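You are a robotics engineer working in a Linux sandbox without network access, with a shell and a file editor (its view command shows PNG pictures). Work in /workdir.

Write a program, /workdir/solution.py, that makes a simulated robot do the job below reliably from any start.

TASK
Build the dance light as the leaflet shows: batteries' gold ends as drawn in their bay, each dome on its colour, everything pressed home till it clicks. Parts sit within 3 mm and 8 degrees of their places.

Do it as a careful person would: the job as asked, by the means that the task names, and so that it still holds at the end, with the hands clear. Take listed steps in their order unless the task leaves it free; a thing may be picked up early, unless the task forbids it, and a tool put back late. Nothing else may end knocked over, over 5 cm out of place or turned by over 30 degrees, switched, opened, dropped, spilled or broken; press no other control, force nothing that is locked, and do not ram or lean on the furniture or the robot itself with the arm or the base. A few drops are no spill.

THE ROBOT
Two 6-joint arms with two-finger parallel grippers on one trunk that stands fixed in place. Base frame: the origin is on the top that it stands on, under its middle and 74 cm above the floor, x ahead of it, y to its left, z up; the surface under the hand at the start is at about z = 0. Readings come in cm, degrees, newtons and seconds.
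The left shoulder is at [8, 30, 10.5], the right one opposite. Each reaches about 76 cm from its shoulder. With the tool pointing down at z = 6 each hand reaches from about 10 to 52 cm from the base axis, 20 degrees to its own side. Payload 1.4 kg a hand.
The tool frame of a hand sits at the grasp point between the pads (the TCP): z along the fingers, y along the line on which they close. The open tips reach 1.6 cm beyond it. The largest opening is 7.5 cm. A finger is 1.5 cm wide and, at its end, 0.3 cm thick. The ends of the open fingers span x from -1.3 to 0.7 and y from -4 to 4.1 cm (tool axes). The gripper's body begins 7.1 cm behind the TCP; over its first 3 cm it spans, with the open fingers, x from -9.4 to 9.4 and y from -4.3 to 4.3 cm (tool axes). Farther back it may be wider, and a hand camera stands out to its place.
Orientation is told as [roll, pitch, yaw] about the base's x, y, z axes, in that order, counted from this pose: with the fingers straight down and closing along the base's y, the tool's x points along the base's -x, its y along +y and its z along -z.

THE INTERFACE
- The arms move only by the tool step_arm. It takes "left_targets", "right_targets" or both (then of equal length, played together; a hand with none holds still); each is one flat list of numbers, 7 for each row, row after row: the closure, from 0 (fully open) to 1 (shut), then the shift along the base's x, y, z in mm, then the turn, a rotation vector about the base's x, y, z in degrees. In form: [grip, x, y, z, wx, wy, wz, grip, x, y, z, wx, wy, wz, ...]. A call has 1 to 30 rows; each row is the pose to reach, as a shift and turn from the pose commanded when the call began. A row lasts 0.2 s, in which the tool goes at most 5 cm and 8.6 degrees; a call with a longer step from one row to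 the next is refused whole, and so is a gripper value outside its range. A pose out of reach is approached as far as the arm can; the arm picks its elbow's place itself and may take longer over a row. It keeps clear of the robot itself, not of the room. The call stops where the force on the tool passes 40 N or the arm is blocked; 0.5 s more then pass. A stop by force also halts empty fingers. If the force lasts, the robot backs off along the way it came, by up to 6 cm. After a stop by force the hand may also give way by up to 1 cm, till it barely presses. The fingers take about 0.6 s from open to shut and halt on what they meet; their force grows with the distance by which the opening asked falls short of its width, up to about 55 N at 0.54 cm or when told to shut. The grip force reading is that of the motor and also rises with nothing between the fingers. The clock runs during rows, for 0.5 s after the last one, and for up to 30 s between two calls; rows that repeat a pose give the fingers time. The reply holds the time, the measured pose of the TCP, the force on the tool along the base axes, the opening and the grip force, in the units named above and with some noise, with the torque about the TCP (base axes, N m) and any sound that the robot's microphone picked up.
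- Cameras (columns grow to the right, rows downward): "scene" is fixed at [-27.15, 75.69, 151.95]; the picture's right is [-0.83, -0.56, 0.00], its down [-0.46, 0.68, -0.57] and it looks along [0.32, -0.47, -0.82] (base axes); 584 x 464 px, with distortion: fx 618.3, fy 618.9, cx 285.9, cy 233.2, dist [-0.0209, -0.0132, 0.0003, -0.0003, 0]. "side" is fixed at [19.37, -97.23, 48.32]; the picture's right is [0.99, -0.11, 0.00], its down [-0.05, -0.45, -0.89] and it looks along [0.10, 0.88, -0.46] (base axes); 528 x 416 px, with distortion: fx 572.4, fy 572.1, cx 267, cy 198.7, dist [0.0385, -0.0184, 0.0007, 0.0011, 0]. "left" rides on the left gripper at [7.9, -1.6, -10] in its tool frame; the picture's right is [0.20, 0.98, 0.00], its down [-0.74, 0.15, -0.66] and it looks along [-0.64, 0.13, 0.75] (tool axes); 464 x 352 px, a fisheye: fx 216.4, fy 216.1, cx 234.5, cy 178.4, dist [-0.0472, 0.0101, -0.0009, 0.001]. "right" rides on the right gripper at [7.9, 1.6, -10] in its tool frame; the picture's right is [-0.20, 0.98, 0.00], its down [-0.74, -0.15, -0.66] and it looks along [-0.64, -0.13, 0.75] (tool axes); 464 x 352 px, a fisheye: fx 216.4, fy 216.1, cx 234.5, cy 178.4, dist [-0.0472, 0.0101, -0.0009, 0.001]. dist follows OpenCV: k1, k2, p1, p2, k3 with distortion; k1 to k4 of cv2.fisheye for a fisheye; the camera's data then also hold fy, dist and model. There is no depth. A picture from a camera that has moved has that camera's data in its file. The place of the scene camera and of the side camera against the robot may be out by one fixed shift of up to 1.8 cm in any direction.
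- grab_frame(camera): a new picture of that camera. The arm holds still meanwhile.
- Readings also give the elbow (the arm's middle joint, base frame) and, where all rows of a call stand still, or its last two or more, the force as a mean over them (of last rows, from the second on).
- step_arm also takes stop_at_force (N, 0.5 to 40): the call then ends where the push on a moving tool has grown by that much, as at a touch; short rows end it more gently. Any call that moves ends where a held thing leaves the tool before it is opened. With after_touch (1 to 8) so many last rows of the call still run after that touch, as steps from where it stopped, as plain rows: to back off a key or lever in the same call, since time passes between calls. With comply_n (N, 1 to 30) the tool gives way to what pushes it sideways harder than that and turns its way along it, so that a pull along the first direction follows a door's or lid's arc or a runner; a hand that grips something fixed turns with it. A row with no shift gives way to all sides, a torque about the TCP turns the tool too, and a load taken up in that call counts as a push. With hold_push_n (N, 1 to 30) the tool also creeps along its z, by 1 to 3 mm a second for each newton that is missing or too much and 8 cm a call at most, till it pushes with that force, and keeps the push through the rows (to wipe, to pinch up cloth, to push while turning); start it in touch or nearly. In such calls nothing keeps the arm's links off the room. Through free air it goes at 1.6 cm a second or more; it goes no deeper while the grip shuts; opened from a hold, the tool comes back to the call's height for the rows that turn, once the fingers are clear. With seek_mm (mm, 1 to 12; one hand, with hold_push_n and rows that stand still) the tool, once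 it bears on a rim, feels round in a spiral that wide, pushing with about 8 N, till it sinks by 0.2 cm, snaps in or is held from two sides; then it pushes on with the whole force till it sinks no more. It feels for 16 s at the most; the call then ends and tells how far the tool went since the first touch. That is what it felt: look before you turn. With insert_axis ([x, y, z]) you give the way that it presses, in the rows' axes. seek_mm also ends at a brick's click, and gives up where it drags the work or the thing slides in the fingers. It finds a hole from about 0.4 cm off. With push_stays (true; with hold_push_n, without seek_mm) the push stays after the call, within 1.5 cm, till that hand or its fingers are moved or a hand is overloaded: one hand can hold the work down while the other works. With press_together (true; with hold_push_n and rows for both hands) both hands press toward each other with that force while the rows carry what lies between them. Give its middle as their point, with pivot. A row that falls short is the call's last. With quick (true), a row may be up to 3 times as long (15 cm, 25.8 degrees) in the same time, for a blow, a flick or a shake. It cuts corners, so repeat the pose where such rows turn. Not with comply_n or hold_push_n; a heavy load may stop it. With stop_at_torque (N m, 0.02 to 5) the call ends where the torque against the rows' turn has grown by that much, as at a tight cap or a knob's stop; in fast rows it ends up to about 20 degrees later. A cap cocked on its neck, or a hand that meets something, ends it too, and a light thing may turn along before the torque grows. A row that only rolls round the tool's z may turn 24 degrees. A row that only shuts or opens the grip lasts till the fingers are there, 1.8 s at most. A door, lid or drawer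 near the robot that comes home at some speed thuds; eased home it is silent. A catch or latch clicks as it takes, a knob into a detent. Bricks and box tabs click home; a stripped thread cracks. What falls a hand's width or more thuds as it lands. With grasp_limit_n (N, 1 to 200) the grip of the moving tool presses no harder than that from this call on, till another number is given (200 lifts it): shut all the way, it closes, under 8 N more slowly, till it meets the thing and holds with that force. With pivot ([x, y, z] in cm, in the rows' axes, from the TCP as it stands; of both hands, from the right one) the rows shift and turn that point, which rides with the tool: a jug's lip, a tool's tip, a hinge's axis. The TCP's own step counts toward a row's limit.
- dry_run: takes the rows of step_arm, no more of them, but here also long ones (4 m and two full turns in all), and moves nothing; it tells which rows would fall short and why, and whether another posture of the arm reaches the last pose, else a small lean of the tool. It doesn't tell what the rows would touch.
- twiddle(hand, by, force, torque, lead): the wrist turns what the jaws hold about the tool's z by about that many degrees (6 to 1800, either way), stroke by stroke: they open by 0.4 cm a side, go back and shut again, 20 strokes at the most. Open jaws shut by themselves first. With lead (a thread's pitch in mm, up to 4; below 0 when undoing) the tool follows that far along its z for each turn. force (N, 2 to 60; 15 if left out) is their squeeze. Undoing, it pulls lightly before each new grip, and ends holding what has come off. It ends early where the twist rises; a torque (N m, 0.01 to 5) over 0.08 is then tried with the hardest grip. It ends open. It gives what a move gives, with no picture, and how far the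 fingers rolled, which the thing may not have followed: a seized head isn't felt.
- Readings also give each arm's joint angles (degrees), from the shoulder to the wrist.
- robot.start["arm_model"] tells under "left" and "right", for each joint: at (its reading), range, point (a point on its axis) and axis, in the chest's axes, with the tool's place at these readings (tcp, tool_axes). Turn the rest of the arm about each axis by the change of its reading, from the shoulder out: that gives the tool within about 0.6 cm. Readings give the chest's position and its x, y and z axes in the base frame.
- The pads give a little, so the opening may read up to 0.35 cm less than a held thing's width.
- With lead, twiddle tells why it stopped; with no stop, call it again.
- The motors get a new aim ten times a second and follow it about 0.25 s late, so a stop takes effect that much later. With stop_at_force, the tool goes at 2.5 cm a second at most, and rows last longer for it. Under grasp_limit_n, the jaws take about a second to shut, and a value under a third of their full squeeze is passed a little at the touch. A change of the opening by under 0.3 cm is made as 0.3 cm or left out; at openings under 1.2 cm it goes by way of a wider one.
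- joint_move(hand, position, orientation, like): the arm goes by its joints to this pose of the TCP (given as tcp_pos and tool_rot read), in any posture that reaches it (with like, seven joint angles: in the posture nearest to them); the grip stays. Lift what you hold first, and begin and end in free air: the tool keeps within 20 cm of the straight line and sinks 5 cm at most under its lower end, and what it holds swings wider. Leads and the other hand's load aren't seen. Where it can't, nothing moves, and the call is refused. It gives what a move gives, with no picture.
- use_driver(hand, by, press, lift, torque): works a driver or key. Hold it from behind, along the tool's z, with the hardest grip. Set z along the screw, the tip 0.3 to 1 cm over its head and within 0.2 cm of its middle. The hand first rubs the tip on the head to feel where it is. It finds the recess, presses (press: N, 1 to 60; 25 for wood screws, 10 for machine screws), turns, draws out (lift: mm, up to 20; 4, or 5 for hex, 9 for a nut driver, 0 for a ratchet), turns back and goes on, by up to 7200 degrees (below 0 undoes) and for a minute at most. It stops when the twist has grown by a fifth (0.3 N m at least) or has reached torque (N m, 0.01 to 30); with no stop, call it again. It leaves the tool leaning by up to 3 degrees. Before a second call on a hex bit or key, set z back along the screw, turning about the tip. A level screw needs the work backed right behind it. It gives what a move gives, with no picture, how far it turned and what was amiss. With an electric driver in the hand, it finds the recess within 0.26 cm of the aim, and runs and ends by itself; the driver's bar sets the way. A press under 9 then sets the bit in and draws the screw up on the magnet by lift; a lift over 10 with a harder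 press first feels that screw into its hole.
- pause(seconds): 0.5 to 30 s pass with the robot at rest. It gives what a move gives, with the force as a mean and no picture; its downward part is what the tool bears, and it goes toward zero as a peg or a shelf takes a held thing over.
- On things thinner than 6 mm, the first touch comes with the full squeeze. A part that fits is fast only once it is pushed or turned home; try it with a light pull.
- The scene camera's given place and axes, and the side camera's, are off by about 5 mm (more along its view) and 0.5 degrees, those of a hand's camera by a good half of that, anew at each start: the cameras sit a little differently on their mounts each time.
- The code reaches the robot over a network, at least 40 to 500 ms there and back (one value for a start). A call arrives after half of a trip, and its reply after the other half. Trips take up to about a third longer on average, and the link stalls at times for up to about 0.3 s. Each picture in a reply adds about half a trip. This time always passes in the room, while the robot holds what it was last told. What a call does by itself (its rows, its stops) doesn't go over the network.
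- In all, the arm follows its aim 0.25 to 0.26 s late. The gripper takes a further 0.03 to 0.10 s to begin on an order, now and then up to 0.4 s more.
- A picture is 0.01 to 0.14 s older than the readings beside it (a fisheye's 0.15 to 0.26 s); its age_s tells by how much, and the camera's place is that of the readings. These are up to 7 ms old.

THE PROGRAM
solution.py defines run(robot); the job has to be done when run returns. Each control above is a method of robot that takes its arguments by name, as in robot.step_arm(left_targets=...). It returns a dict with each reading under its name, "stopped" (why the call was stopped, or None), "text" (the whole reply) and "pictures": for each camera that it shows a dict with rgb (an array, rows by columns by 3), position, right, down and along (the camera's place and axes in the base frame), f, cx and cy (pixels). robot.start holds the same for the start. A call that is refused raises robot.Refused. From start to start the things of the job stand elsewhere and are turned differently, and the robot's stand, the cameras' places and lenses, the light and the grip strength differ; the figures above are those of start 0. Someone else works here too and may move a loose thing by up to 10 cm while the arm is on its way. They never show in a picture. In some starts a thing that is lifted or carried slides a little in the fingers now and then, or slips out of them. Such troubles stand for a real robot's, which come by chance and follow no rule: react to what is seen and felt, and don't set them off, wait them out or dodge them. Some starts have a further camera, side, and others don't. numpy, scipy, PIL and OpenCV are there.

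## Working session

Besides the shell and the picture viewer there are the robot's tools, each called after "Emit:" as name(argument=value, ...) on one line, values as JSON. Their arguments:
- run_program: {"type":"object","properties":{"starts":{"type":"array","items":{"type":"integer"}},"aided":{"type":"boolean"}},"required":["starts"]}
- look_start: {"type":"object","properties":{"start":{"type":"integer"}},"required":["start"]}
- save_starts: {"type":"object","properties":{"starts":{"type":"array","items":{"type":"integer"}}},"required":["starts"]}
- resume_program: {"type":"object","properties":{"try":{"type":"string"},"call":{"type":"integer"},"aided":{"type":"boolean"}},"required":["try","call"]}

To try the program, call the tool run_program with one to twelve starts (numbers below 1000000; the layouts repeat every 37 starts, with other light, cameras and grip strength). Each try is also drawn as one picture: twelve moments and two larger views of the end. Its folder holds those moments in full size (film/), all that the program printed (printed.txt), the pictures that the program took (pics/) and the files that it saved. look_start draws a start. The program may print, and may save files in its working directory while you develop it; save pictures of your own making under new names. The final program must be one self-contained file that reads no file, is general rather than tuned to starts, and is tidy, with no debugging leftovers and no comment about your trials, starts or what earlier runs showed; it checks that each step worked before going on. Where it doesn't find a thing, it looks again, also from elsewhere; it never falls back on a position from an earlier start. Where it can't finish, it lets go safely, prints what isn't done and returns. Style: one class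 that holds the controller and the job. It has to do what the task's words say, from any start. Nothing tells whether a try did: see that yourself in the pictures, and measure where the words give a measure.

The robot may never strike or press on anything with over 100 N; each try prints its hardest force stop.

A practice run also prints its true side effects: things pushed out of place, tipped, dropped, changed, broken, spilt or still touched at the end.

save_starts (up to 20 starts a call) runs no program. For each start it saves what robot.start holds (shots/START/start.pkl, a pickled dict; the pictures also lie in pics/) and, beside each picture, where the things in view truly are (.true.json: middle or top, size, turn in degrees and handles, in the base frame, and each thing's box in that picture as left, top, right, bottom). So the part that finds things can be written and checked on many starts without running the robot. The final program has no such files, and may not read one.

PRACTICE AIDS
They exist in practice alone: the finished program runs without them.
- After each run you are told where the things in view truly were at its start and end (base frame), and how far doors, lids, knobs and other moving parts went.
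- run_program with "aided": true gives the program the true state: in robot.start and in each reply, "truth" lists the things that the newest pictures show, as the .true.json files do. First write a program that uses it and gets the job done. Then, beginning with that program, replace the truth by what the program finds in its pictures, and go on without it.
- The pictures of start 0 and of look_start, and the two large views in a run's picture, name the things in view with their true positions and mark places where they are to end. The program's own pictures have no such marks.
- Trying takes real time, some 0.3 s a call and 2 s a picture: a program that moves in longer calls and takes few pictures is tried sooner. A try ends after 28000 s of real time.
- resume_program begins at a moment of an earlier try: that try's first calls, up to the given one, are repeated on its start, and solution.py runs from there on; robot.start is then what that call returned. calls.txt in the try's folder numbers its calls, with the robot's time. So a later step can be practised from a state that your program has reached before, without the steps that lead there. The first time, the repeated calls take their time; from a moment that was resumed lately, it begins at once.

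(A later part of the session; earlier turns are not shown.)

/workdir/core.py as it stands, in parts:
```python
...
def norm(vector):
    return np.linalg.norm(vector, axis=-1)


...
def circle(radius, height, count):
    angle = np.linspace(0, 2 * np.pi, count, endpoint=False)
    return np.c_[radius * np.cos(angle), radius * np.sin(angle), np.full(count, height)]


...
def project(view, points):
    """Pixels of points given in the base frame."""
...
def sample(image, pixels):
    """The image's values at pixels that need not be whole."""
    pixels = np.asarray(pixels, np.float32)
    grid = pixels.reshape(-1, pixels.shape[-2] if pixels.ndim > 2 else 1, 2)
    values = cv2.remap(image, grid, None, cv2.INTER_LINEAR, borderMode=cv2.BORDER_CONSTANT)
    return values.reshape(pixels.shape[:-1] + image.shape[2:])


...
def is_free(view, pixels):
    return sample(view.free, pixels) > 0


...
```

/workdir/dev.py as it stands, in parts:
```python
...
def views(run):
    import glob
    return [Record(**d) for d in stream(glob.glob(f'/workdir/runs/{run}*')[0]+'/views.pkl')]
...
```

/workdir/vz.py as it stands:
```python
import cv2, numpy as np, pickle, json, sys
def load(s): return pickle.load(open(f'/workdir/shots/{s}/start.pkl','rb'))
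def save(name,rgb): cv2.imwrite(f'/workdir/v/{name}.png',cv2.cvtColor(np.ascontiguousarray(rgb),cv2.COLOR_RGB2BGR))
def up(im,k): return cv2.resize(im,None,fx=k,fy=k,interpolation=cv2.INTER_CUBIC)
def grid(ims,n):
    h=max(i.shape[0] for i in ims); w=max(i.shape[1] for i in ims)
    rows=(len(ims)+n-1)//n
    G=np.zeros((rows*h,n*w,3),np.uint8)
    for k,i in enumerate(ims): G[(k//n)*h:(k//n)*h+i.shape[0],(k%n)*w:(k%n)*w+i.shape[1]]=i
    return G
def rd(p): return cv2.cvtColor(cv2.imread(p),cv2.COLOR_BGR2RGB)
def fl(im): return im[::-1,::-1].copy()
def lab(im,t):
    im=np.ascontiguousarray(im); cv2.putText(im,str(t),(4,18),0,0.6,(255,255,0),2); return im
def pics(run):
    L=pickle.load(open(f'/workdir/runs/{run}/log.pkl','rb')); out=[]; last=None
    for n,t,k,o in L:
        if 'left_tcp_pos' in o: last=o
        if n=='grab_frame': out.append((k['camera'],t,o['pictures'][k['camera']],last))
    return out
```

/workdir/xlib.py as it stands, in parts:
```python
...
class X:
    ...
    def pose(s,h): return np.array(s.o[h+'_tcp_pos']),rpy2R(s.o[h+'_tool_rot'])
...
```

Emit:
run_program(starts=[0,5,7,8,10,19,26,27,30,32,34,35], aided=true)

```text
start 0: the program ran to its end; ended at 127 s after 72 calls; force stops 0; side effects: none; picture: runs/011_start0/film.png
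truly, at the start (base frame, cm): dance light base middle [34.9, -7.5, 2.6], turned -81.0 degrees; battery middle [25.5, 18.2, 2.1], turned -90.0 degrees; battery middle [25.5, 12.6, 2.1], turned -90.0 degrees; battery cover middle [28.0, 26.0, 1.7], turned -90.0 degrees; led bulb middle [43.5, 31.8, 0.7], turned 43.0 degrees; led bulb middle [33.0, 6.8, 0.7], turned 37.0 degrees; led bulb middle [43.1, 24.3, 1.5], turned -114.0 degrees; led bulb middle [46.8, 12.7, 1.5], turned 122.0 degrees; led bulb middle [51.3, 30.4, 0.7], turned 56.0 degrees; led bulb middle [32.0, 14.0, 1.5], turned 119.0 degrees; red dome middle [45.2, -50.8, 1.4], turned -161.0 degrees; orange dome middle [15.4, -27.4, 1.4], turned -179.0 degrees; yellow dome middle [29.5, -41.7, 2.2], turned 66.0 degrees; green dome middle [17.0, -32.8, 1.4], turned 65.0 degrees; blue dome middle [30.5, -27.8, 2.5], turned -90.0 degrees; purple dome middle [24.0, -24.6, 2.2], turned -129.0 degrees
truly, at the end (base frame, cm): dance light base middle [34.9, -7.5, 2.6], turned -81.0 degrees; battery middle [25.5, 18.2, 2.1], turned -90.0 degrees; battery middle [25.5, 12.6, 2.1], turned -90.0 degrees; battery cover middle [28.0, 26.0, 1.7], turned -90.0 degrees; led bulb middle [43.5, 31.8, 0.7], turned 43.0 degrees; led bulb middle [33.0, 6.8, 0.7], turned 37.0 degrees; led bulb middle [43.1, 24.3, 1.5], turned -114.0 degrees; led bulb middle [46.8, 12.7, 1.5], turned 122.0 degrees; led bulb middle [51.3, 30.4, 0.7], turned 56.0 degrees; led bulb middle [32.0, 14.0, 1.5], turned 119.0 degrees; red dome middle [45.2, -50.8, 1.4], turned -161.0 degrees; orange dome middle [15.4, -27.4, 1.4], turned -179.0 degrees; yellow dome middle [29.5, -41.7, 2.2], turned 66.0 degrees; green dome middle [17.0, -32.8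, 1.4], turned 65.0 degrees; blue dome middle [30.5, -27.8, 2.5], turned -90.0 degrees; purple dome middle [24.0, -24.6, 2.2], turned -129.0 degrees
SAVED 39
8
6

start 5: the program crashed; ended at 25 s after 16 calls; force stops 0; side effects: none; picture: runs/011_start5/film.png
truly, at the start (base frame, cm): dance light base middle [24.3, -5.2, 2.6], turned 149.0 degrees; battery middle [26.2, 33.6, 1.3], turned 105.0 degrees; battery middle [25.5, 12.6, 2.1], turned -90.0 degrees; battery cover middle [28.0, 26.0, 1.7], turned -90.0 degrees; led bulb middle [30.9, 16.5, 1.5], turned -106.0 degrees; led bulb middle [36.5, 14.4, 1.5], turned -156.0 degrees; led bulb middle [43.5, 9.7, 1.5], turned 136.0 degrees; led bulb middle [39.5, 13.8, 2.2], turned 163.0 degrees; led bulb middle [47.1, 31.6, 0.7], turned 91.0 degrees; led bulb middle [40.9, 18.2, 1.5], turned -124.0 degrees; red dome middle [53.3, -40.3, 1.4], turned 56.0 degrees; orange dome middle [15.0, -38.5, 1.4], turned -145.0 degrees; yellow dome middle [31.0, -42.7, 2.2], turned 101.0 degrees; green dome middle [23.6, -35.7, 2.2], turned -29.0 degrees; blue dome middle [37.3, -46.1, 1.6], turned -74.0 degrees; purple dome middle [17.9, -28.6, 1.4], turned 97.0 degrees
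truly, at the end (base frame, cm): dance light base middle [24.3, -5.2, 2.6], turned 149.0 degrees; battery middle [26.2, 33.6, 1.3], turned 105.0 degrees; battery middle [25.5, 12.6, 2.1], turned -90.0 degrees; battery cover middle [28.0, 26.0, 1.7], turned -90.0 degrees; led bulb middle [30.9, 16.5, 1.5], turned -106.0 degrees; led bulb middle [36.5, 14.4, 1.5], turned -156.0 degrees; led bulb middle [43.5, 9.7, 1.5], turned 136.0 degrees; led bulb middle [39.5, 13.8, 2.2], turned 163.0 degrees; led bulb middle [40.9, 18.2, 1.5], turned -124.0 degrees; red dome middle [53.3, -40.3, 1.4], turned 56.0 degrees; orange dome middle [15.0, -38.5, 1.4], turned -145.0 degrees; yellow dome middle [31.0, -42.7, 2.2], turned 101.0 degrees; green dome middle [23.6, -35.7, 2.2], turned -29.0 degrees; blue dome middle [37.3, -46.1, 1.6], turned -74.0 degrees; purple dome middle [17.9, -28.6, 1.4], turned 97.0 degrees; speed wheel middle [38.3, -38.9, 1.7], turned 118.0 degrees
Traceback (most recent call last):
  File "solution.py", line 6, in run
    d=Dev(robot); d.tag='cal'; startup(d); d.save_state(); print('SAVED',d.robot.n)
                               ~~~~~~~^^^
  File "/workdir/dev.py", line 57, in startup
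    d.sight_kit(a,d.look(a)); d.calibrate(a); d.travel(a,PARKED)
                              ~~~~~~~~~~~^^^
  File "/workdir/core.py", line 813, in calibrate
    self.travel(arm, chosen.pop(0))
    ~~~~~~~~~~~^^^^^^^^^^^^^^^^^^^^
  File "/workdir/core.py", line 704, in travel
    for corner in self.route(arm, goal):
                  ~~~~~~~~~~^^^^^^^^^^^
  File "/workdir/core.py", line 701, in route
    raise Setback('no clear way for the %s arm' % arm.name)
core.Setback: no clear way for the left arm

start 7: the program ran to its end; ended at 131 s after 73 calls; force stops 0; side effects: none; picture: runs/011_start7/film.png
truly, at the start (base frame, cm): dance light base middle [34.0, 7.4, 2.6], turned -11.0 degrees; battery middle [25.5, 28.2, 2.1], turned -90.0 degrees; battery middle [25.5, 22.6, 2.1], turned -90.0 degrees; battery cover middle [28.0, 36.0, 1.7], turned -90.0 degrees; led bulb middle [40.2, 26.2, 1.5], turned -74.0 degrees; led bulb middle [50.8, 41.3, 0.7], turned -68.0 degrees; led bulb middle [31.0, 21.7, 1.5], turned 125.0 degrees; led bulb middle [29.4, 43.4, 0.7], turned -29.0 degrees; led bulb middle [34.0, 23.3, 1.5], turned 35.0 degrees; led bulb middle [36.9, 28.5, 1.5], turned 88.0 degrees; red dome middle [37.6, -41.0, 1.4], turned 76.0 degrees; orange dome middle [16.4, -22.7, 1.4], turned -171.0 degrees; yellow dome middle [48.1, -31.3, 2.2], turned -68.0 degrees; green dome middle [24.5, -25.0, 2.2], turned -119.0 degrees; blue dome middle [32.4, -14.0, 2.2], turned -172.0 degrees; purple dome middle [18.6, -17.1, 1.4], turned -4.0 degrees
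truly, at the end (base frame, cm): dance light base middle [34.0, 7.4, 2.6], turned -11.0 degrees; battery middle [25.5, 28.2, 2.1], turned -90.0 degrees; battery middle [25.5, 22.6, 2.1], turned -90.0 degrees; battery cover middle [28.0, 36.0, 1.7], turned -90.0 degrees; led bulb middle [40.2, 26.2, 1.5], turned -74.0 degrees; led bulb middle [50.8, 41.3, 0.7], turned -68.0 degrees; led bulb middle [31.0, 21.7, 1.5], turned 125.0 degrees; led bulb middle [29.4, 43.4, 0.7], turned -29.0 degrees; led bulb middle [34.0, 23.3, 1.5], turned 35.0 degrees; led bulb middle [36.9, 28.5, 1.5], turned 88.0 degrees; red dome middle [37.6, -41.0, 1.4], turned 76.0 degrees; orange dome middle [16.4, -22.7, 1.4], turned -171.0 degrees; yellow dome middle [48.1, -31.3, 2.2], turned -68.0 degrees; green dome middle [24.5, -25.0, 2.2], turned -119.0 degrees; blue dome middle [32.4, -14.0, 2.2], turned -172.0 degrees; purple dome middle [18.6, -17.1, 1.4], turned -4.0 degrees
SAVED 37
7
7

start 8: the program ran to its end; ended at 122 s after 74 calls; force stops 0; side effects: none; picture: runs/011_start8/film.png
truly, at the start (base frame, cm): dance light base middle [24.7, 3.7, 2.6], turned -73.0 degrees; battery middle [25.5, 28.2, 2.1], turned -90.0 degrees; battery middle [25.5, 22.6, 2.1], turned -90.0 degrees; battery cover middle [26.5, 39.1, 1.7], turned -156.0 degrees; led bulb middle [31.5, 24.5, 1.5], turned 128.0 degrees; led bulb middle [45.5, 42.0, 0.7], turned 146.0 degrees; led bulb middle [40.1, 44.3, 0.7], turned 54.0 degrees; led bulb middle [34.5, 27.8, 1.5], turned -162.0 degrees; led bulb middle [42.3, 31.0, 1.5], turned 114.0 degrees; led bulb middle [30.7, 29.1, 1.5], turned 82.0 degrees; red dome middle [44.9, -43.2, 1.4], turned -56.0 degrees;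 orange dome middle [18.7, -15.8, 1.4], turned 80.0 degrees; yellow dome middle [49.4, -31.0, 2.2], turned -95.0 degrees; green dome middle [16.4, -29.3, 1.4], turned 143.0 degrees; blue dome middle [35.3, -17.0, 2.2], turned -134.0 degrees; purple dome middle [24.4, -17.7, 2.2], turned -58.0 degrees
truly, at the end (base frame, cm): dance light base middle [24.7, 3.7, 2.6], turned -73.0 degrees; battery middle [25.5, 28.2, 2.1], turned -90.0 degrees; battery middle [25.5, 22.6, 2.1], turned -90.0 degrees; battery cover middle [26.5, 39.1, 1.7], turned -156.0 degrees; led bulb middle [31.5, 24.5, 1.5], turned 128.0 degrees; led bulb middle [45.5, 42.0, 0.7], turned 146.0 degrees; led bulb middle [40.1, 44.3, 0.7], turned 54.0 degrees; led bulb middle [34.5, 27.8, 1.5], turned -162.0 degrees; led bulb middle [42.3, 31.0, 1.5], turned 114.0 degrees; led bulb middle [30.7, 29.1, 1.5], turned 82.0 degrees; red dome middle [44.9, -43.2, 1.4], turned -56.0 degrees; orange dome middle [18.7, -15.8, 1.4], turned 80.0 degrees; yellow dome middle [49.4, -31.0, 2.2], turned -95.0 degrees; green dome middle [16.4, -29.3, 1.4], turned 143.0 degrees; blue dome middle [35.3, -17.0, 2.2], turned -134.0 degrees; purple dome middle [24.4, -17.7, 2.2], turned -58.0 degrees
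SAVED 41
7
7

start 10: the program crashed; ended at 25 s after 16 calls; force stops 0; side effects: none; picture: runs/011_start10/film.png
truly, at the start (base frame, cm): dance light base middle [24.4, -8.2, 2.6], turned 174.0 degrees; battery middle [25.5, 18.2, 2.1], turned -90.0 degrees; battery middle [25.5, 12.6, 2.1], turned -90.0 degrees; battery cover middle [28.0, 26.0, 1.7], turned -90.0 degrees; led bulb middle [44.3, 30.1, 1.5], turned -118.0 degrees; led bulb middle [36.1, 26.5, 1.5], turned 140.0 degrees; led bulb middle [42.8, 27.2, 1.5], turned -96.0 degrees; led bulb middle [40.1, 10.4, 1.5], turned 148.0 degrees; led bulb middle [35.9, 18.3, 1.5], turned 87.0 degrees; led bulb middle [49.2, 18.6, 1.5], turned -15.0 degrees; red dome middle [35.6, -46.9, 1.4], turned -147.0 degrees; orange dome middle [16.8, -27.2, 1.4], turned 134.0 degrees; yellow dome middle [34.1, -22.6, 1.9], turned 123.0 degrees; green dome middle [19.7, -40.5, 1.4], turned 8.0 degrees; blue dome middle [30.3, -19.6, 1.4], turned 123.0 degrees; purple dome middle [24.0, -24.7, 2.2], turned -178.0 degrees
truly, at the end (base frame, cm): dance light base middle [24.4, -8.2, 2.6], turned 174.0 degrees; battery middle [25.5, 18.2, 2.1], turned -90.0 degrees; battery middle [25.5, 12.6, 2.1], turned -90.0 degrees; battery cover middle [28.0, 26.0, 1.7], turned -90.0 degrees; led bulb middle [44.3, 30.1, 1.5], turned -118.0 degrees; led bulb middle [36.1, 26.5, 1.5], turned 140.0 degrees; led bulb middle [42.8, 27.2, 1.5], turned -96.0 degrees; led bulb middle [40.1, 10.4, 1.5], turned 148.0 degrees; led bulb middle [35.9, 18.3, 1.5], turned 87.0 degrees; led bulb middle [49.2, 18.6, 1.5], turned -15.0 degrees; red dome middle [35.6, -46.9, 1.4], turned -147.0 degrees; orange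 dome middle [16.8, -27.2, 1.4], turned 134.0 degrees; yellow dome middle [34.1, -22.6, 1.9], turned 123.0 degrees; green dome middle [19.7, -40.5, 1.4], turned 8.0 degrees; blue dome middle [30.3, -19.6, 1.4], turned 123.0 degrees; purple dome middle [24.0, -24.7, 2.2], turned -178.0 degrees
Traceback (most recent call last):
  File "solution.py", line 6, in run
    d=Dev(robot); d.tag='cal'; startup(d); d.save_state(); print('SAVED',d.robot.n)
                               ~~~~~~~^^^
  File "/workdir/dev.py", line 57, in startup
    d.sight_kit(a,d.look(a)); d.calibrate(a); d.travel(a,PARKED)
                              ~~~~~~~~~~~^^^
  File "/workdir/core.py", line 813, in calibrate
    self.travel(arm, chosen.pop(0))
    ~~~~~~~~~~~^^^^^^^^^^^^^^^^^^^^
  File "/workdir/core.py", line 704, in travel
    for corner in self.route(arm, goal):
                  ~~~~~~~~~~^^^^^^^^^^^
  File "/workdir/core.py", line 701, in route
    raise Setback('no clear way for the %s arm' % arm.name)
core.Setback: no clear way for the left arm

start 19: the program ran to its end; ended at 115 s after 68 calls; force stops 0; side effects: none; picture: runs/011_start19/film.png
truly, at the start (base frame, cm): dance light base middle [28.8, 2.5, 2.6], turned -49.0 degrees; battery middle [20.5, 28.2, 2.1], turned -90.0 degrees; battery middle [16.8, 23.0, 2.1], turned 67.0 degrees; battery cover middle [23.0, 36.0, 1.7], turned -90.0 degrees; led bulb middle [26.0, 27.7, 1.5], turned -131.0 degrees; led bulb middle [25.8, 21.1, 1.5], turned -130.0 degrees; led bulb middle [47.7, 25.2, 0.7], turned -22.0 degrees; led bulb middle [45.8, 32.0, 1.0], turned 30.0 degrees; led bulb middle [36.4, 14.7, 0.7], turned -107.0 degrees; led bulb middle [36.5, 33.3, 1.5], turned -35.0 degrees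; red dome middle [27.6, -20.0, 2.2], turned 23.0 degrees; orange dome middle [17.7, -14.5, 2.2], turned 13.0 degrees; yellow dome middle [31.4, -40.5, 1.4], turned -178.0 degrees; green dome middle [14.0, -22.1, 1.4], turned 79.0 degrees; blue dome middle [29.4, -28.6, 2.2], turned 142.0 degrees; purple dome middle [21.6, -28.0, 2.2], turned -37.0 degrees
truly, at the end (base frame, cm): dance light base middle [28.8, 2.5, 2.6], turned -49.0 degrees; battery middle [20.5, 28.2, 2.1], turned -90.0 degrees; battery middle [16.8, 23.0, 2.1], turned 67.0 degrees; battery cover middle [23.0, 36.0, 1.7], turned -90.0 degrees; led bulb middle [26.0, 27.7, 1.5], turned -131.0 degrees; led bulb middle [25.8, 21.1, 1.5], turned -130.0 degrees; led bulb middle [47.7, 25.2, 0.7], turned -22.0 degrees; led bulb middle [45.8, 32.0, 1.0], turned 30.0 degrees; led bulb middle [36.4, 14.7, 0.7], turned -107.0 degrees; led bulb middle [36.5, 33.3, 1.5], turned -35.0 degrees; red dome middle [27.6, -20.0, 2.2], turned 23.0 degrees; orange dome middle [17.7, -14.5, 2.2], turned 13.0 degrees; yellow dome middle [31.4, -40.5, 1.4], turned -178.0 degrees; green dome middle [14.0, -22.1, 1.4], turned 79.0 degrees; blue dome middle [29.4, -28.6, 2.2], turned 142.0 degrees; purple dome middle [21.6, -28.0, 2.2], turned -37.0 degrees
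SAVED 38
7
6

start 26: the program crashed; ended at 49 s after 31 calls; force stops 0; side effects: none; picture: runs/011_start26/film.png
truly, at the start (base frame, cm): dance light base middle [19.9, 9.3, 2.6], turned -177.0 degrees; battery middle [20.5, 33.2, 2.1], turned -90.0 degrees; battery middle [20.5, 27.6, 2.1], turned -90.0 degrees; battery cover middle [22.1, 46.5, 1.5], turned -92.0 degrees; led bulb middle [26.1, 28.2, 1.5], turned 111.0 degrees; led bulb middle [46.0, 43.3, 0.8], turned -59.0 degrees; led bulb middle [39.1, 23.0, 0.7], turned -130.0 degrees; led bulb middle [36.5, 40.7, 1.5], turned -134.0 degrees; led bulb middle [30.1, 40.3, 1.5], turned -139.0 degrees; led bulb middle [30.5, 26.5, 1.5], turned -114.0 degrees; red dome middle [33.1, -28.8, 2.2], turned -123.0 degrees; orange dome middle [14.2, -12.6, 1.4], turned 5.0 degrees; yellow dome middle [27.9, -12.3, 2.2], turned 93.0 degrees; green dome middle [19.1, -12.3, 2.2], turned -29.0 degrees; blue dome middle [39.4, -22.8, 2.2], turned -150.0 degrees; purple dome middle [13.4, -25.4, 1.4], turned 105.0 degrees
truly, at the end (base frame, cm): dance light base middle [19.9, 9.3, 2.6], turned -177.0 degrees; battery middle [20.5, 33.2, 2.1], turned -90.0 degrees; battery middle [20.5, 27.6, 2.1], turned -90.0 degrees; battery cover middle [22.1, 46.5, 1.5], turned -92.0 degrees; led bulb middle [26.1, 28.2, 1.5], turned 111.0 degrees; led bulb middle [46.0, 43.3, 0.8], turned -59.0 degrees; led bulb middle [39.1, 23.0, 0.7], turned -130.0 degrees; led bulb middle [36.5, 40.7, 1.5], turned -134.0 degrees; led bulb middle [30.1, 40.3, 1.5], turned -139.0 degrees; led bulb middle [30.5, 26.5, 1.5], turned -114.0 degrees; red dome middle [33.1, -28.8, 2.2], turned -123.0 degrees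; orange dome middle [14.2, -12.6, 1.4], turned 5.0 degrees; yellow dome middle [27.9, -12.3, 2.2], turned 93.0 degrees; green dome middle [19.1, -12.3, 2.2], turned -29.0 degrees; blue dome middle [39.4, -22.8, 2.2], turned -150.0 degrees; purple dome middle [13.4, -25.4, 1.4], turned 105.0 degrees
Traceback (most recent call last):
  File "solution.py", line 6, in run
    d=Dev(robot); d.tag='cal'; startup(d); d.save_state(); print('SAVED',d.robot.n)
                               ~~~~~~~^^^
  File "/workdir/dev.py", line 57, in startup
    d.sight_kit(a,d.look(a)); d.calibrate(a); d.travel(a,PARKED)
                              ~~~~~~~~~~~^^^
  File "/workdir/core.py", line 813, in calibrate
    self.travel(arm, chosen.pop(0))
    ~~~~~~~~~~~^^^^^^^^^^^^^^^^^^^^
  File "/workdir/core.py", line 704, in travel
    for corner in self.route(arm, goal):
                  ~~~~~~~~~~^^^^^^^^^^^
  File "/workdir/core.py", line 701, in route
    raise Setback('no clear way for the %s arm' % arm.name)
core.Setback: no clear way for the right arm

start 27: the program crashed; ended at 48 s after 30 calls; force stops 0; side effects: none; picture: runs/011_start27/film.png
truly, at the start (base frame, cm): dance light base middle [20.5, 9.2, 2.6], turned 168.0 degrees; battery middle [20.5, 33.2, 2.1], turned -90.0 degrees; battery middle [22.0, 48.9, 1.3], turned -18.0 degrees; battery cover middle [23.0, 41.0, 1.7], turned -90.0 degrees; led bulb middle [18.4, 23.5, 0.9], turned -47.0 degrees; led bulb middle [37.3, 40.2, 1.5], turned 131.0 degrees; led bulb middle [33.5, 47.6, 0.7], turned 105.0 degrees; led bulb middle [26.8, 31.9, 1.5], turned 82.0 degrees; led bulb middle [28.9, 28.6, 1.5], turned 105.0 degrees; led bulb middle [44.5, 35.8, 1.5], turned 110.0 degrees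; red dome middle [31.1, -12.8, 2.2], turned 93.0 degrees; orange dome middle [13.0, -15.2, 1.4], turned 71.0 degrees; yellow dome middle [31.7, -28.9, 2.2], turned -131.0 degrees; green dome middle [23.2, -26.5, 2.2], turned -129.0 degrees; blue dome middle [28.9, -2.0, 1.4], turned -9.0 degrees; purple dome middle [25.1, -18.1, 2.2], turned 31.0 degrees
truly, at the end (base frame, cm): dance light base middle [20.5, 9.2, 2.6], turned 168.0 degrees; battery middle [20.5, 33.2, 2.1], turned -90.0 degrees; battery middle [22.0, 48.9, 1.3], turned -18.0 degrees; battery cover middle [23.0, 41.0, 1.7], turned -90.0 degrees; led bulb middle [18.4, 23.5, 0.9], turned -47.0 degrees; led bulb middle [37.3, 40.2, 1.5], turned 131.0 degrees; led bulb middle [33.5, 47.6, 0.7], turned 105.0 degrees; led bulb middle [26.8, 31.9, 1.5], turned 82.0 degrees; led bulb middle [28.9, 28.6, 1.5], turned 105.0 degrees; led bulb middle [44.5, 35.8, 1.5], turned 110.0 degrees; red dome middle [31.1, -12.8, 2.2], turned 93.0 degrees; orange dome middle [13.0, -15.2, 1.4], turned 71.0 degrees; yellow dome middle [31.7, -28.9, 2.2], turned -131.0 degrees; green dome middle [23.2, -26.5, 2.2], turned -129.0 degrees; blue dome middle [28.9, -2.0, 1.4], turned -9.0 degrees; purple dome middle [25.1, -18.1, 2.2], turned 31.0 degrees
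Traceback (most recent call last):
  File "solution.py", line 6, in run
    d=Dev(robot); d.tag='cal'; startup(d); d.save_state(); print('SAVED',d.robot.n)
                               ~~~~~~~^^^
  File "/workdir/dev.py", line 57, in startup
    d.sight_kit(a,d.look(a)); d.calibrate(a); d.travel(a,PARKED)
                              ~~~~~~~~~~~^^^
  File "/workdir/core.py", line 813, in calibrate
    self.travel(arm, chosen.pop(0))
    ~~~~~~~~~~~^^^^^^^^^^^^^^^^^^^^
  File "/workdir/core.py", line 704, in travel
    for corner in self.route(arm, goal):
                  ~~~~~~~~~~^^^^^^^^^^^
  File "/workdir/core.py", line 701, in route
    raise Setback('no clear way for the %s arm' % arm.name)
core.Setback: no clear way for the right arm

start 30: the program ran to its end; ended at 124 s after 75 calls; force stops 0; side effects: none; picture: runs/011_start30/film.png
truly, at the start (base frame, cm): dance light base middle [31.5, 8.1, 2.6], turned 0.0 degrees; battery middle [25.5, 38.2, 2.1], turned -90.0 degrees; battery middle [25.5, 32.6, 2.1], turned -90.0 degrees; battery cover middle [28.0, 46.0, 1.7], turned -90.0 degrees; led bulb middle [31.7, 35.2, 1.5], turned 150.0 degrees; led bulb middle [31.3, 30.0, 1.5], turned 129.0 degrees; led bulb middle [46.3, 36.6, 1.5], turned -127.0 degrees; led bulb middle [34.1, 40.9, 1.5], turned 85.0 degrees; led bulb middle [48.8, 30.7, 1.5], turned -122.0 degrees; led bulb middle [51.1, 49.7, 0.8], turned 41.0 degrees; red dome middle [47.3, -23.9, 2.2], turned 139.0 degrees; orange dome middle [30.0, -18.0, 2.2], turned 2.0 degrees; yellow dome middle [36.2, -38.3, 1.4], turned 102.0 degrees; green dome middle [18.3, -13.6, 1.4], turned -174.0 degrees; blue dome middle [35.9, -2.7, 1.9], turned 57.0 degrees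; purple dome middle [17.9, -9.2, 1.4], turned -170.0 degrees
truly, at the end (base frame, cm): dance light base middle [31.5, 8.1, 2.6], turned 0.0 degrees; battery middle [25.5, 38.2, 2.1], turned -90.0 degrees; battery middle [25.5, 32.6, 2.1], turned -90.0 degrees; battery cover middle [28.0, 46.0, 1.7], turned -90.0 degrees; led bulb middle [31.7, 35.2, 1.5], turned 150.0 degrees; led bulb middle [31.3, 30.0, 1.5], turned 129.0 degrees; led bulb middle [46.3, 36.6, 1.5], turned -127.0 degrees; led bulb middle [34.1, 40.9, 1.5], turned 85.0 degrees; led bulb middle [48.8, 30.7, 1.5], turned -122.0 degrees; led bulb middle [51.1, 49.7, 0.8], turned 41.0 degrees; red dome middle [47.3, -23.9, 2.2], turned 139.0 degrees; orange dome middle [30.0, -18.0, 2.2], turned 2.0 degrees; yellow dome middle [36.2, -38.3, 1.4], turned 102.0 degrees; green dome middle [18.3, -13.6, 1.4], turned -174.0 degrees; blue dome middle [35.9, -2.7, 1.9], turned 57.0 degrees; purple dome middle [17.9, -9.2, 1.4], turned -170.0 degrees
SAVED 42
6
7

start 32: the program ran to its end; ended at 111 s after 69 calls; force stops 0; side effects: none; picture: runs/011_start32/film.png
truly, at the start (base frame, cm): dance light base middle [35.2, 3.7, 2.6], turned 150.0 degrees; battery middle [28.3, 26.4, 2.1], turned -42.0 degrees; battery middle [26.4, 45.2, 1.3], turned -148.0 degrees; battery cover middle [28.0, 36.0, 1.7], turned -90.0 degrees; led bulb middle [38.1, 15.3, 0.7], turned 71.0 degrees; led bulb middle [34.1, 20.6, 1.5], turned -53.0 degrees; led bulb middle [42.0, 22.1, 1.5], turned -88.0 degrees; led bulb middle [51.5, 24.8, 0.7], turned 58.0 degrees; led bulb middle [23.3, 22.2, 1.5], turned -21.0 degrees; led bulb middle [49.2, 35.6, 1.5], turned 17.0 degrees;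 red dome middle [33.2, -29.1, 2.2], turned -137.0 degrees; orange dome middle [15.2, -23.9, 1.4], turned 155.0 degrees; yellow dome middle [43.7, -28.7, 2.2], turned 173.0 degrees; green dome middle [30.5, -14.4, 2.2], turned -33.0 degrees; blue dome middle [39.7, -34.2, 2.2], turned -154.0 degrees; purple dome middle [28.2, -20.0, 2.2], turned 155.0 degrees
truly, at the end (base frame, cm): dance light base middle [35.2, 3.7, 2.6], turned 150.0 degrees; battery middle [28.3, 26.4, 2.1], turned -42.0 degrees; battery middle [26.4, 45.2, 1.3], turned -148.0 degrees; battery cover middle [28.0, 36.0, 1.7], turned -90.0 degrees; led bulb middle [38.1, 15.3, 0.7], turned 71.0 degrees; led bulb middle [34.1, 20.6, 1.5], turned -53.0 degrees; led bulb middle [42.0, 22.1, 1.5], turned -88.0 degrees; led bulb middle [51.5, 24.8, 0.7], turned 58.0 degrees; led bulb middle [23.3, 22.2, 1.5], turned -21.0 degrees; led bulb middle [49.2, 35.6, 1.5], turned 17.0 degrees; red dome middle [33.2, -29.1, 2.2], turned -137.0 degrees; orange dome middle [15.2, -23.9, 1.4], turned 155.0 degrees; yellow dome middle [43.7, -28.7, 2.2], turned 173.0 degrees; green dome middle [30.5, -14.4, 2.2], turned -33.0 degrees; blue dome middle [39.7, -34.2, 2.2], turned -154.0 degrees; purple dome middle [28.2, -20.0, 2.2], turned 155.0 degrees
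SAVED 36
7
7

start 34: the program ran to its end; ended at 126 s after 67 calls; force stops 0; side effects: none; picture: runs/011_start34/film.png
truly, at the start (base frame, cm): dance light base middle [23.8, 12.6, 2.6], turned -71.0 degrees; battery middle [25.5, 38.2, 2.1], turned -90.0 degrees; battery middle [25.5, 32.6, 2.1], turned -90.0 degrees; battery cover middle [28.0, 46.0, 1.7], turned -90.0 degrees; led bulb middle [43.1, 30.0, 1.5], turned -43.0 degrees; led bulb middle [30.2, 33.0, 1.5], turned 96.0 degrees; led bulb middle [38.1, 41.2, 1.5], turned 32.0 degrees; led bulb middle [42.0, 42.9, 1.5], turned -156.0 degrees; led bulb middle [48.6, 31.3, 1.5], turned 95.0 degrees; led bulb middle [48.6, 35.1, 1.5], turned 144.0 degrees; red dome middle [44.0, -24.2, 2.2], turned -31.0 degrees; orange dome middle [17.2, -21.5, 1.4], turned -37.0 degrees; yellow dome middle [33.4, -27.9, 1.4], turned -95.0 degrees; green dome middle [9.1, -12.3, 1.4], turned -178.0 degrees; blue dome middle [34.5, -6.7, 2.2], turned -41.0 degrees; purple dome middle [25.0, -10.3, 2.2], turned 105.0 degrees
truly, at the end (base frame, cm): dance light base middle [23.8, 12.6, 2.6], turned -71.0 degrees; battery middle [25.5, 38.2, 2.1], turned -90.0 degrees; battery middle [25.5, 32.6, 2.1], turned -90.0 degrees; battery cover middle [28.0, 46.0, 1.7], turned -90.0 degrees; led bulb middle [43.1, 30.0, 1.5], turned -43.0 degrees; led bulb middle [30.2, 33.0, 1.5], turned 96.0 degrees; led bulb middle [38.1, 41.2, 1.5], turned 32.0 degrees; led bulb middle [42.0, 42.9, 1.5], turned -156.0 degrees; led bulb middle [48.6, 31.3, 1.5], turned 95.0 degrees; led bulb middle [48.6, 35.1, 1.5], turned 144.0 degrees; red dome middle [44.0, -24.2, 2.2], turned -31.0 degrees;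 orange dome middle [17.2, -21.5, 1.4], turned -37.0 degrees; yellow dome middle [33.4, -27.9, 1.4], turned -95.0 degrees; green dome middle [9.1, -12.3, 1.4], turned -178.0 degrees; blue dome middle [34.5, -6.7, 2.2], turned -41.0 degrees; purple dome middle [25.0, -10.3, 2.2], turned 105.0 degrees
SAVED 39
6
6

start 35: the program ran to its end; ended at 119 s after 72 calls; force stops 0; side effects: none; picture: runs/011_start35/film.png
truly, at the start (base frame, cm): dance light base middle [31.9, 13.4, 2.6], turned 17.0 degrees; battery middle [25.5, 38.2, 2.1], turned -90.0 degrees; battery middle [25.5, 32.6, 2.1], turned -90.0 degrees; battery cover middle [28.0, 46.0, 1.7], turned -90.0 degrees; led bulb middle [40.9, 43.0, 1.5], turned -51.0 degrees; led bulb middle [39.6, 48.6, 1.5], turned -9.0 degrees; led bulb middle [45.3, 51.9, 0.7], turned -76.0 degrees; led bulb middle [43.3, 39.5, 1.5], turned -125.0 degrees; led bulb middle [47.3, 42.0, 1.5], turned -20.0 degrees; led bulb middle [47.0, 37.0, 1.5], turned -145.0 degrees; red dome middle [31.4, -11.2, 2.2], turned 166.0 degrees; orange dome middle [21.5, -5.2, 2.2], turned -134.0 degrees; yellow dome middle [36.3, -22.3, 2.2], turned 179.0 degrees; green dome middle [21.5, -19.3, 2.2], turned -148.0 degrees; blue dome middle [35.7, -2.6, 1.9], turned 55.0 degrees; purple dome middle [27.6, -21.0, 2.2], turned -130.0 degrees
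truly, at the end (base frame, cm): dance light base middle [31.9, 13.4, 2.6], turned 17.0 degrees; battery middle [25.5, 38.2, 2.1], turned -90.0 degrees; battery middle [25.5, 32.6, 2.1], turned -90.0 degrees; battery cover middle [28.0, 46.0, 1.7], turned -90.0 degrees; led bulb middle [40.9, 43.0, 1.5], turned -51.0 degrees; led bulb middle [39.6, 48.6, 1.5], turned -9.0 degrees; led bulb middle [45.3, 51.9, 0.7], turned -76.0 degrees; led bulb middle [43.3, 39.5, 1.5], turned -125.0 degrees; led bulb middle [47.3, 42.0, 1.5], turned -20.0 degrees; led bulb middle [47.0, 37.0, 1.5], turned -145.0 degrees; red dome middle [31.4, -11.2, 2.2], turned 166.0 degrees; orange dome middle [21.5, -5.2, 2.2], turned -134.0 degrees; yellow dome middle [36.3, -22.3, 2.2], turned 179.0 degrees; green dome middle [21.5, -19.3, 2.2], turned -148.0 degrees; purple dome middle [27.6, -21.0, 2.2], turned -130.0 degrees; speed wheel middle [30.7, -26.7, 1.0], turned 6.0 degrees
SAVED 40
7
6
```

```bash
cd /workdir
cat > t7.py <<'EOF'
from dev import *
import vz
def mosaic(V,k=5,z=.4):
    x,y=np.meshgrid(np.arange(76,-4,-1/k),np.arange(68,-62,-1/k),indexing='ij'); P=np.stack([x,y,0*x+z],-1)
    best=np.full(x.shape,1e9); im=np.zeros(x.shape+(3,),np.uint8)
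    for v in V:
        u=project(v,P); d=v.pose[:3,3]-P; c=norm(d)*norm(d)/d[...,2]; c[~is_free(v,u)]=1e9
        m=c<best; best[m]=c[m]; im[m]=sample(v.rgb,u)[m]
    for v in V: cv2.circle(im,(int((68-v.pose[1,3])*k),int((76-v.pose[0,3])*k)),3,(255,0,255),-1)
    return im
if __name__=='__main__':
    vz.save('a',vz.grid([vz.lab(mosaic([v for v in views(f'011_start{s}') if v.tag=='survey'],6),s) for s in (7,8,19,30,32,35)],2))
EOF
sed -i 's#glob.glob(f./workdir/runs/{run}\*.)\[0\]#sorted(glob.glob(f"/workdir/runs/{run}*"))[0]#' dev.py; python3 t7.py
```

```text
(no output)
```

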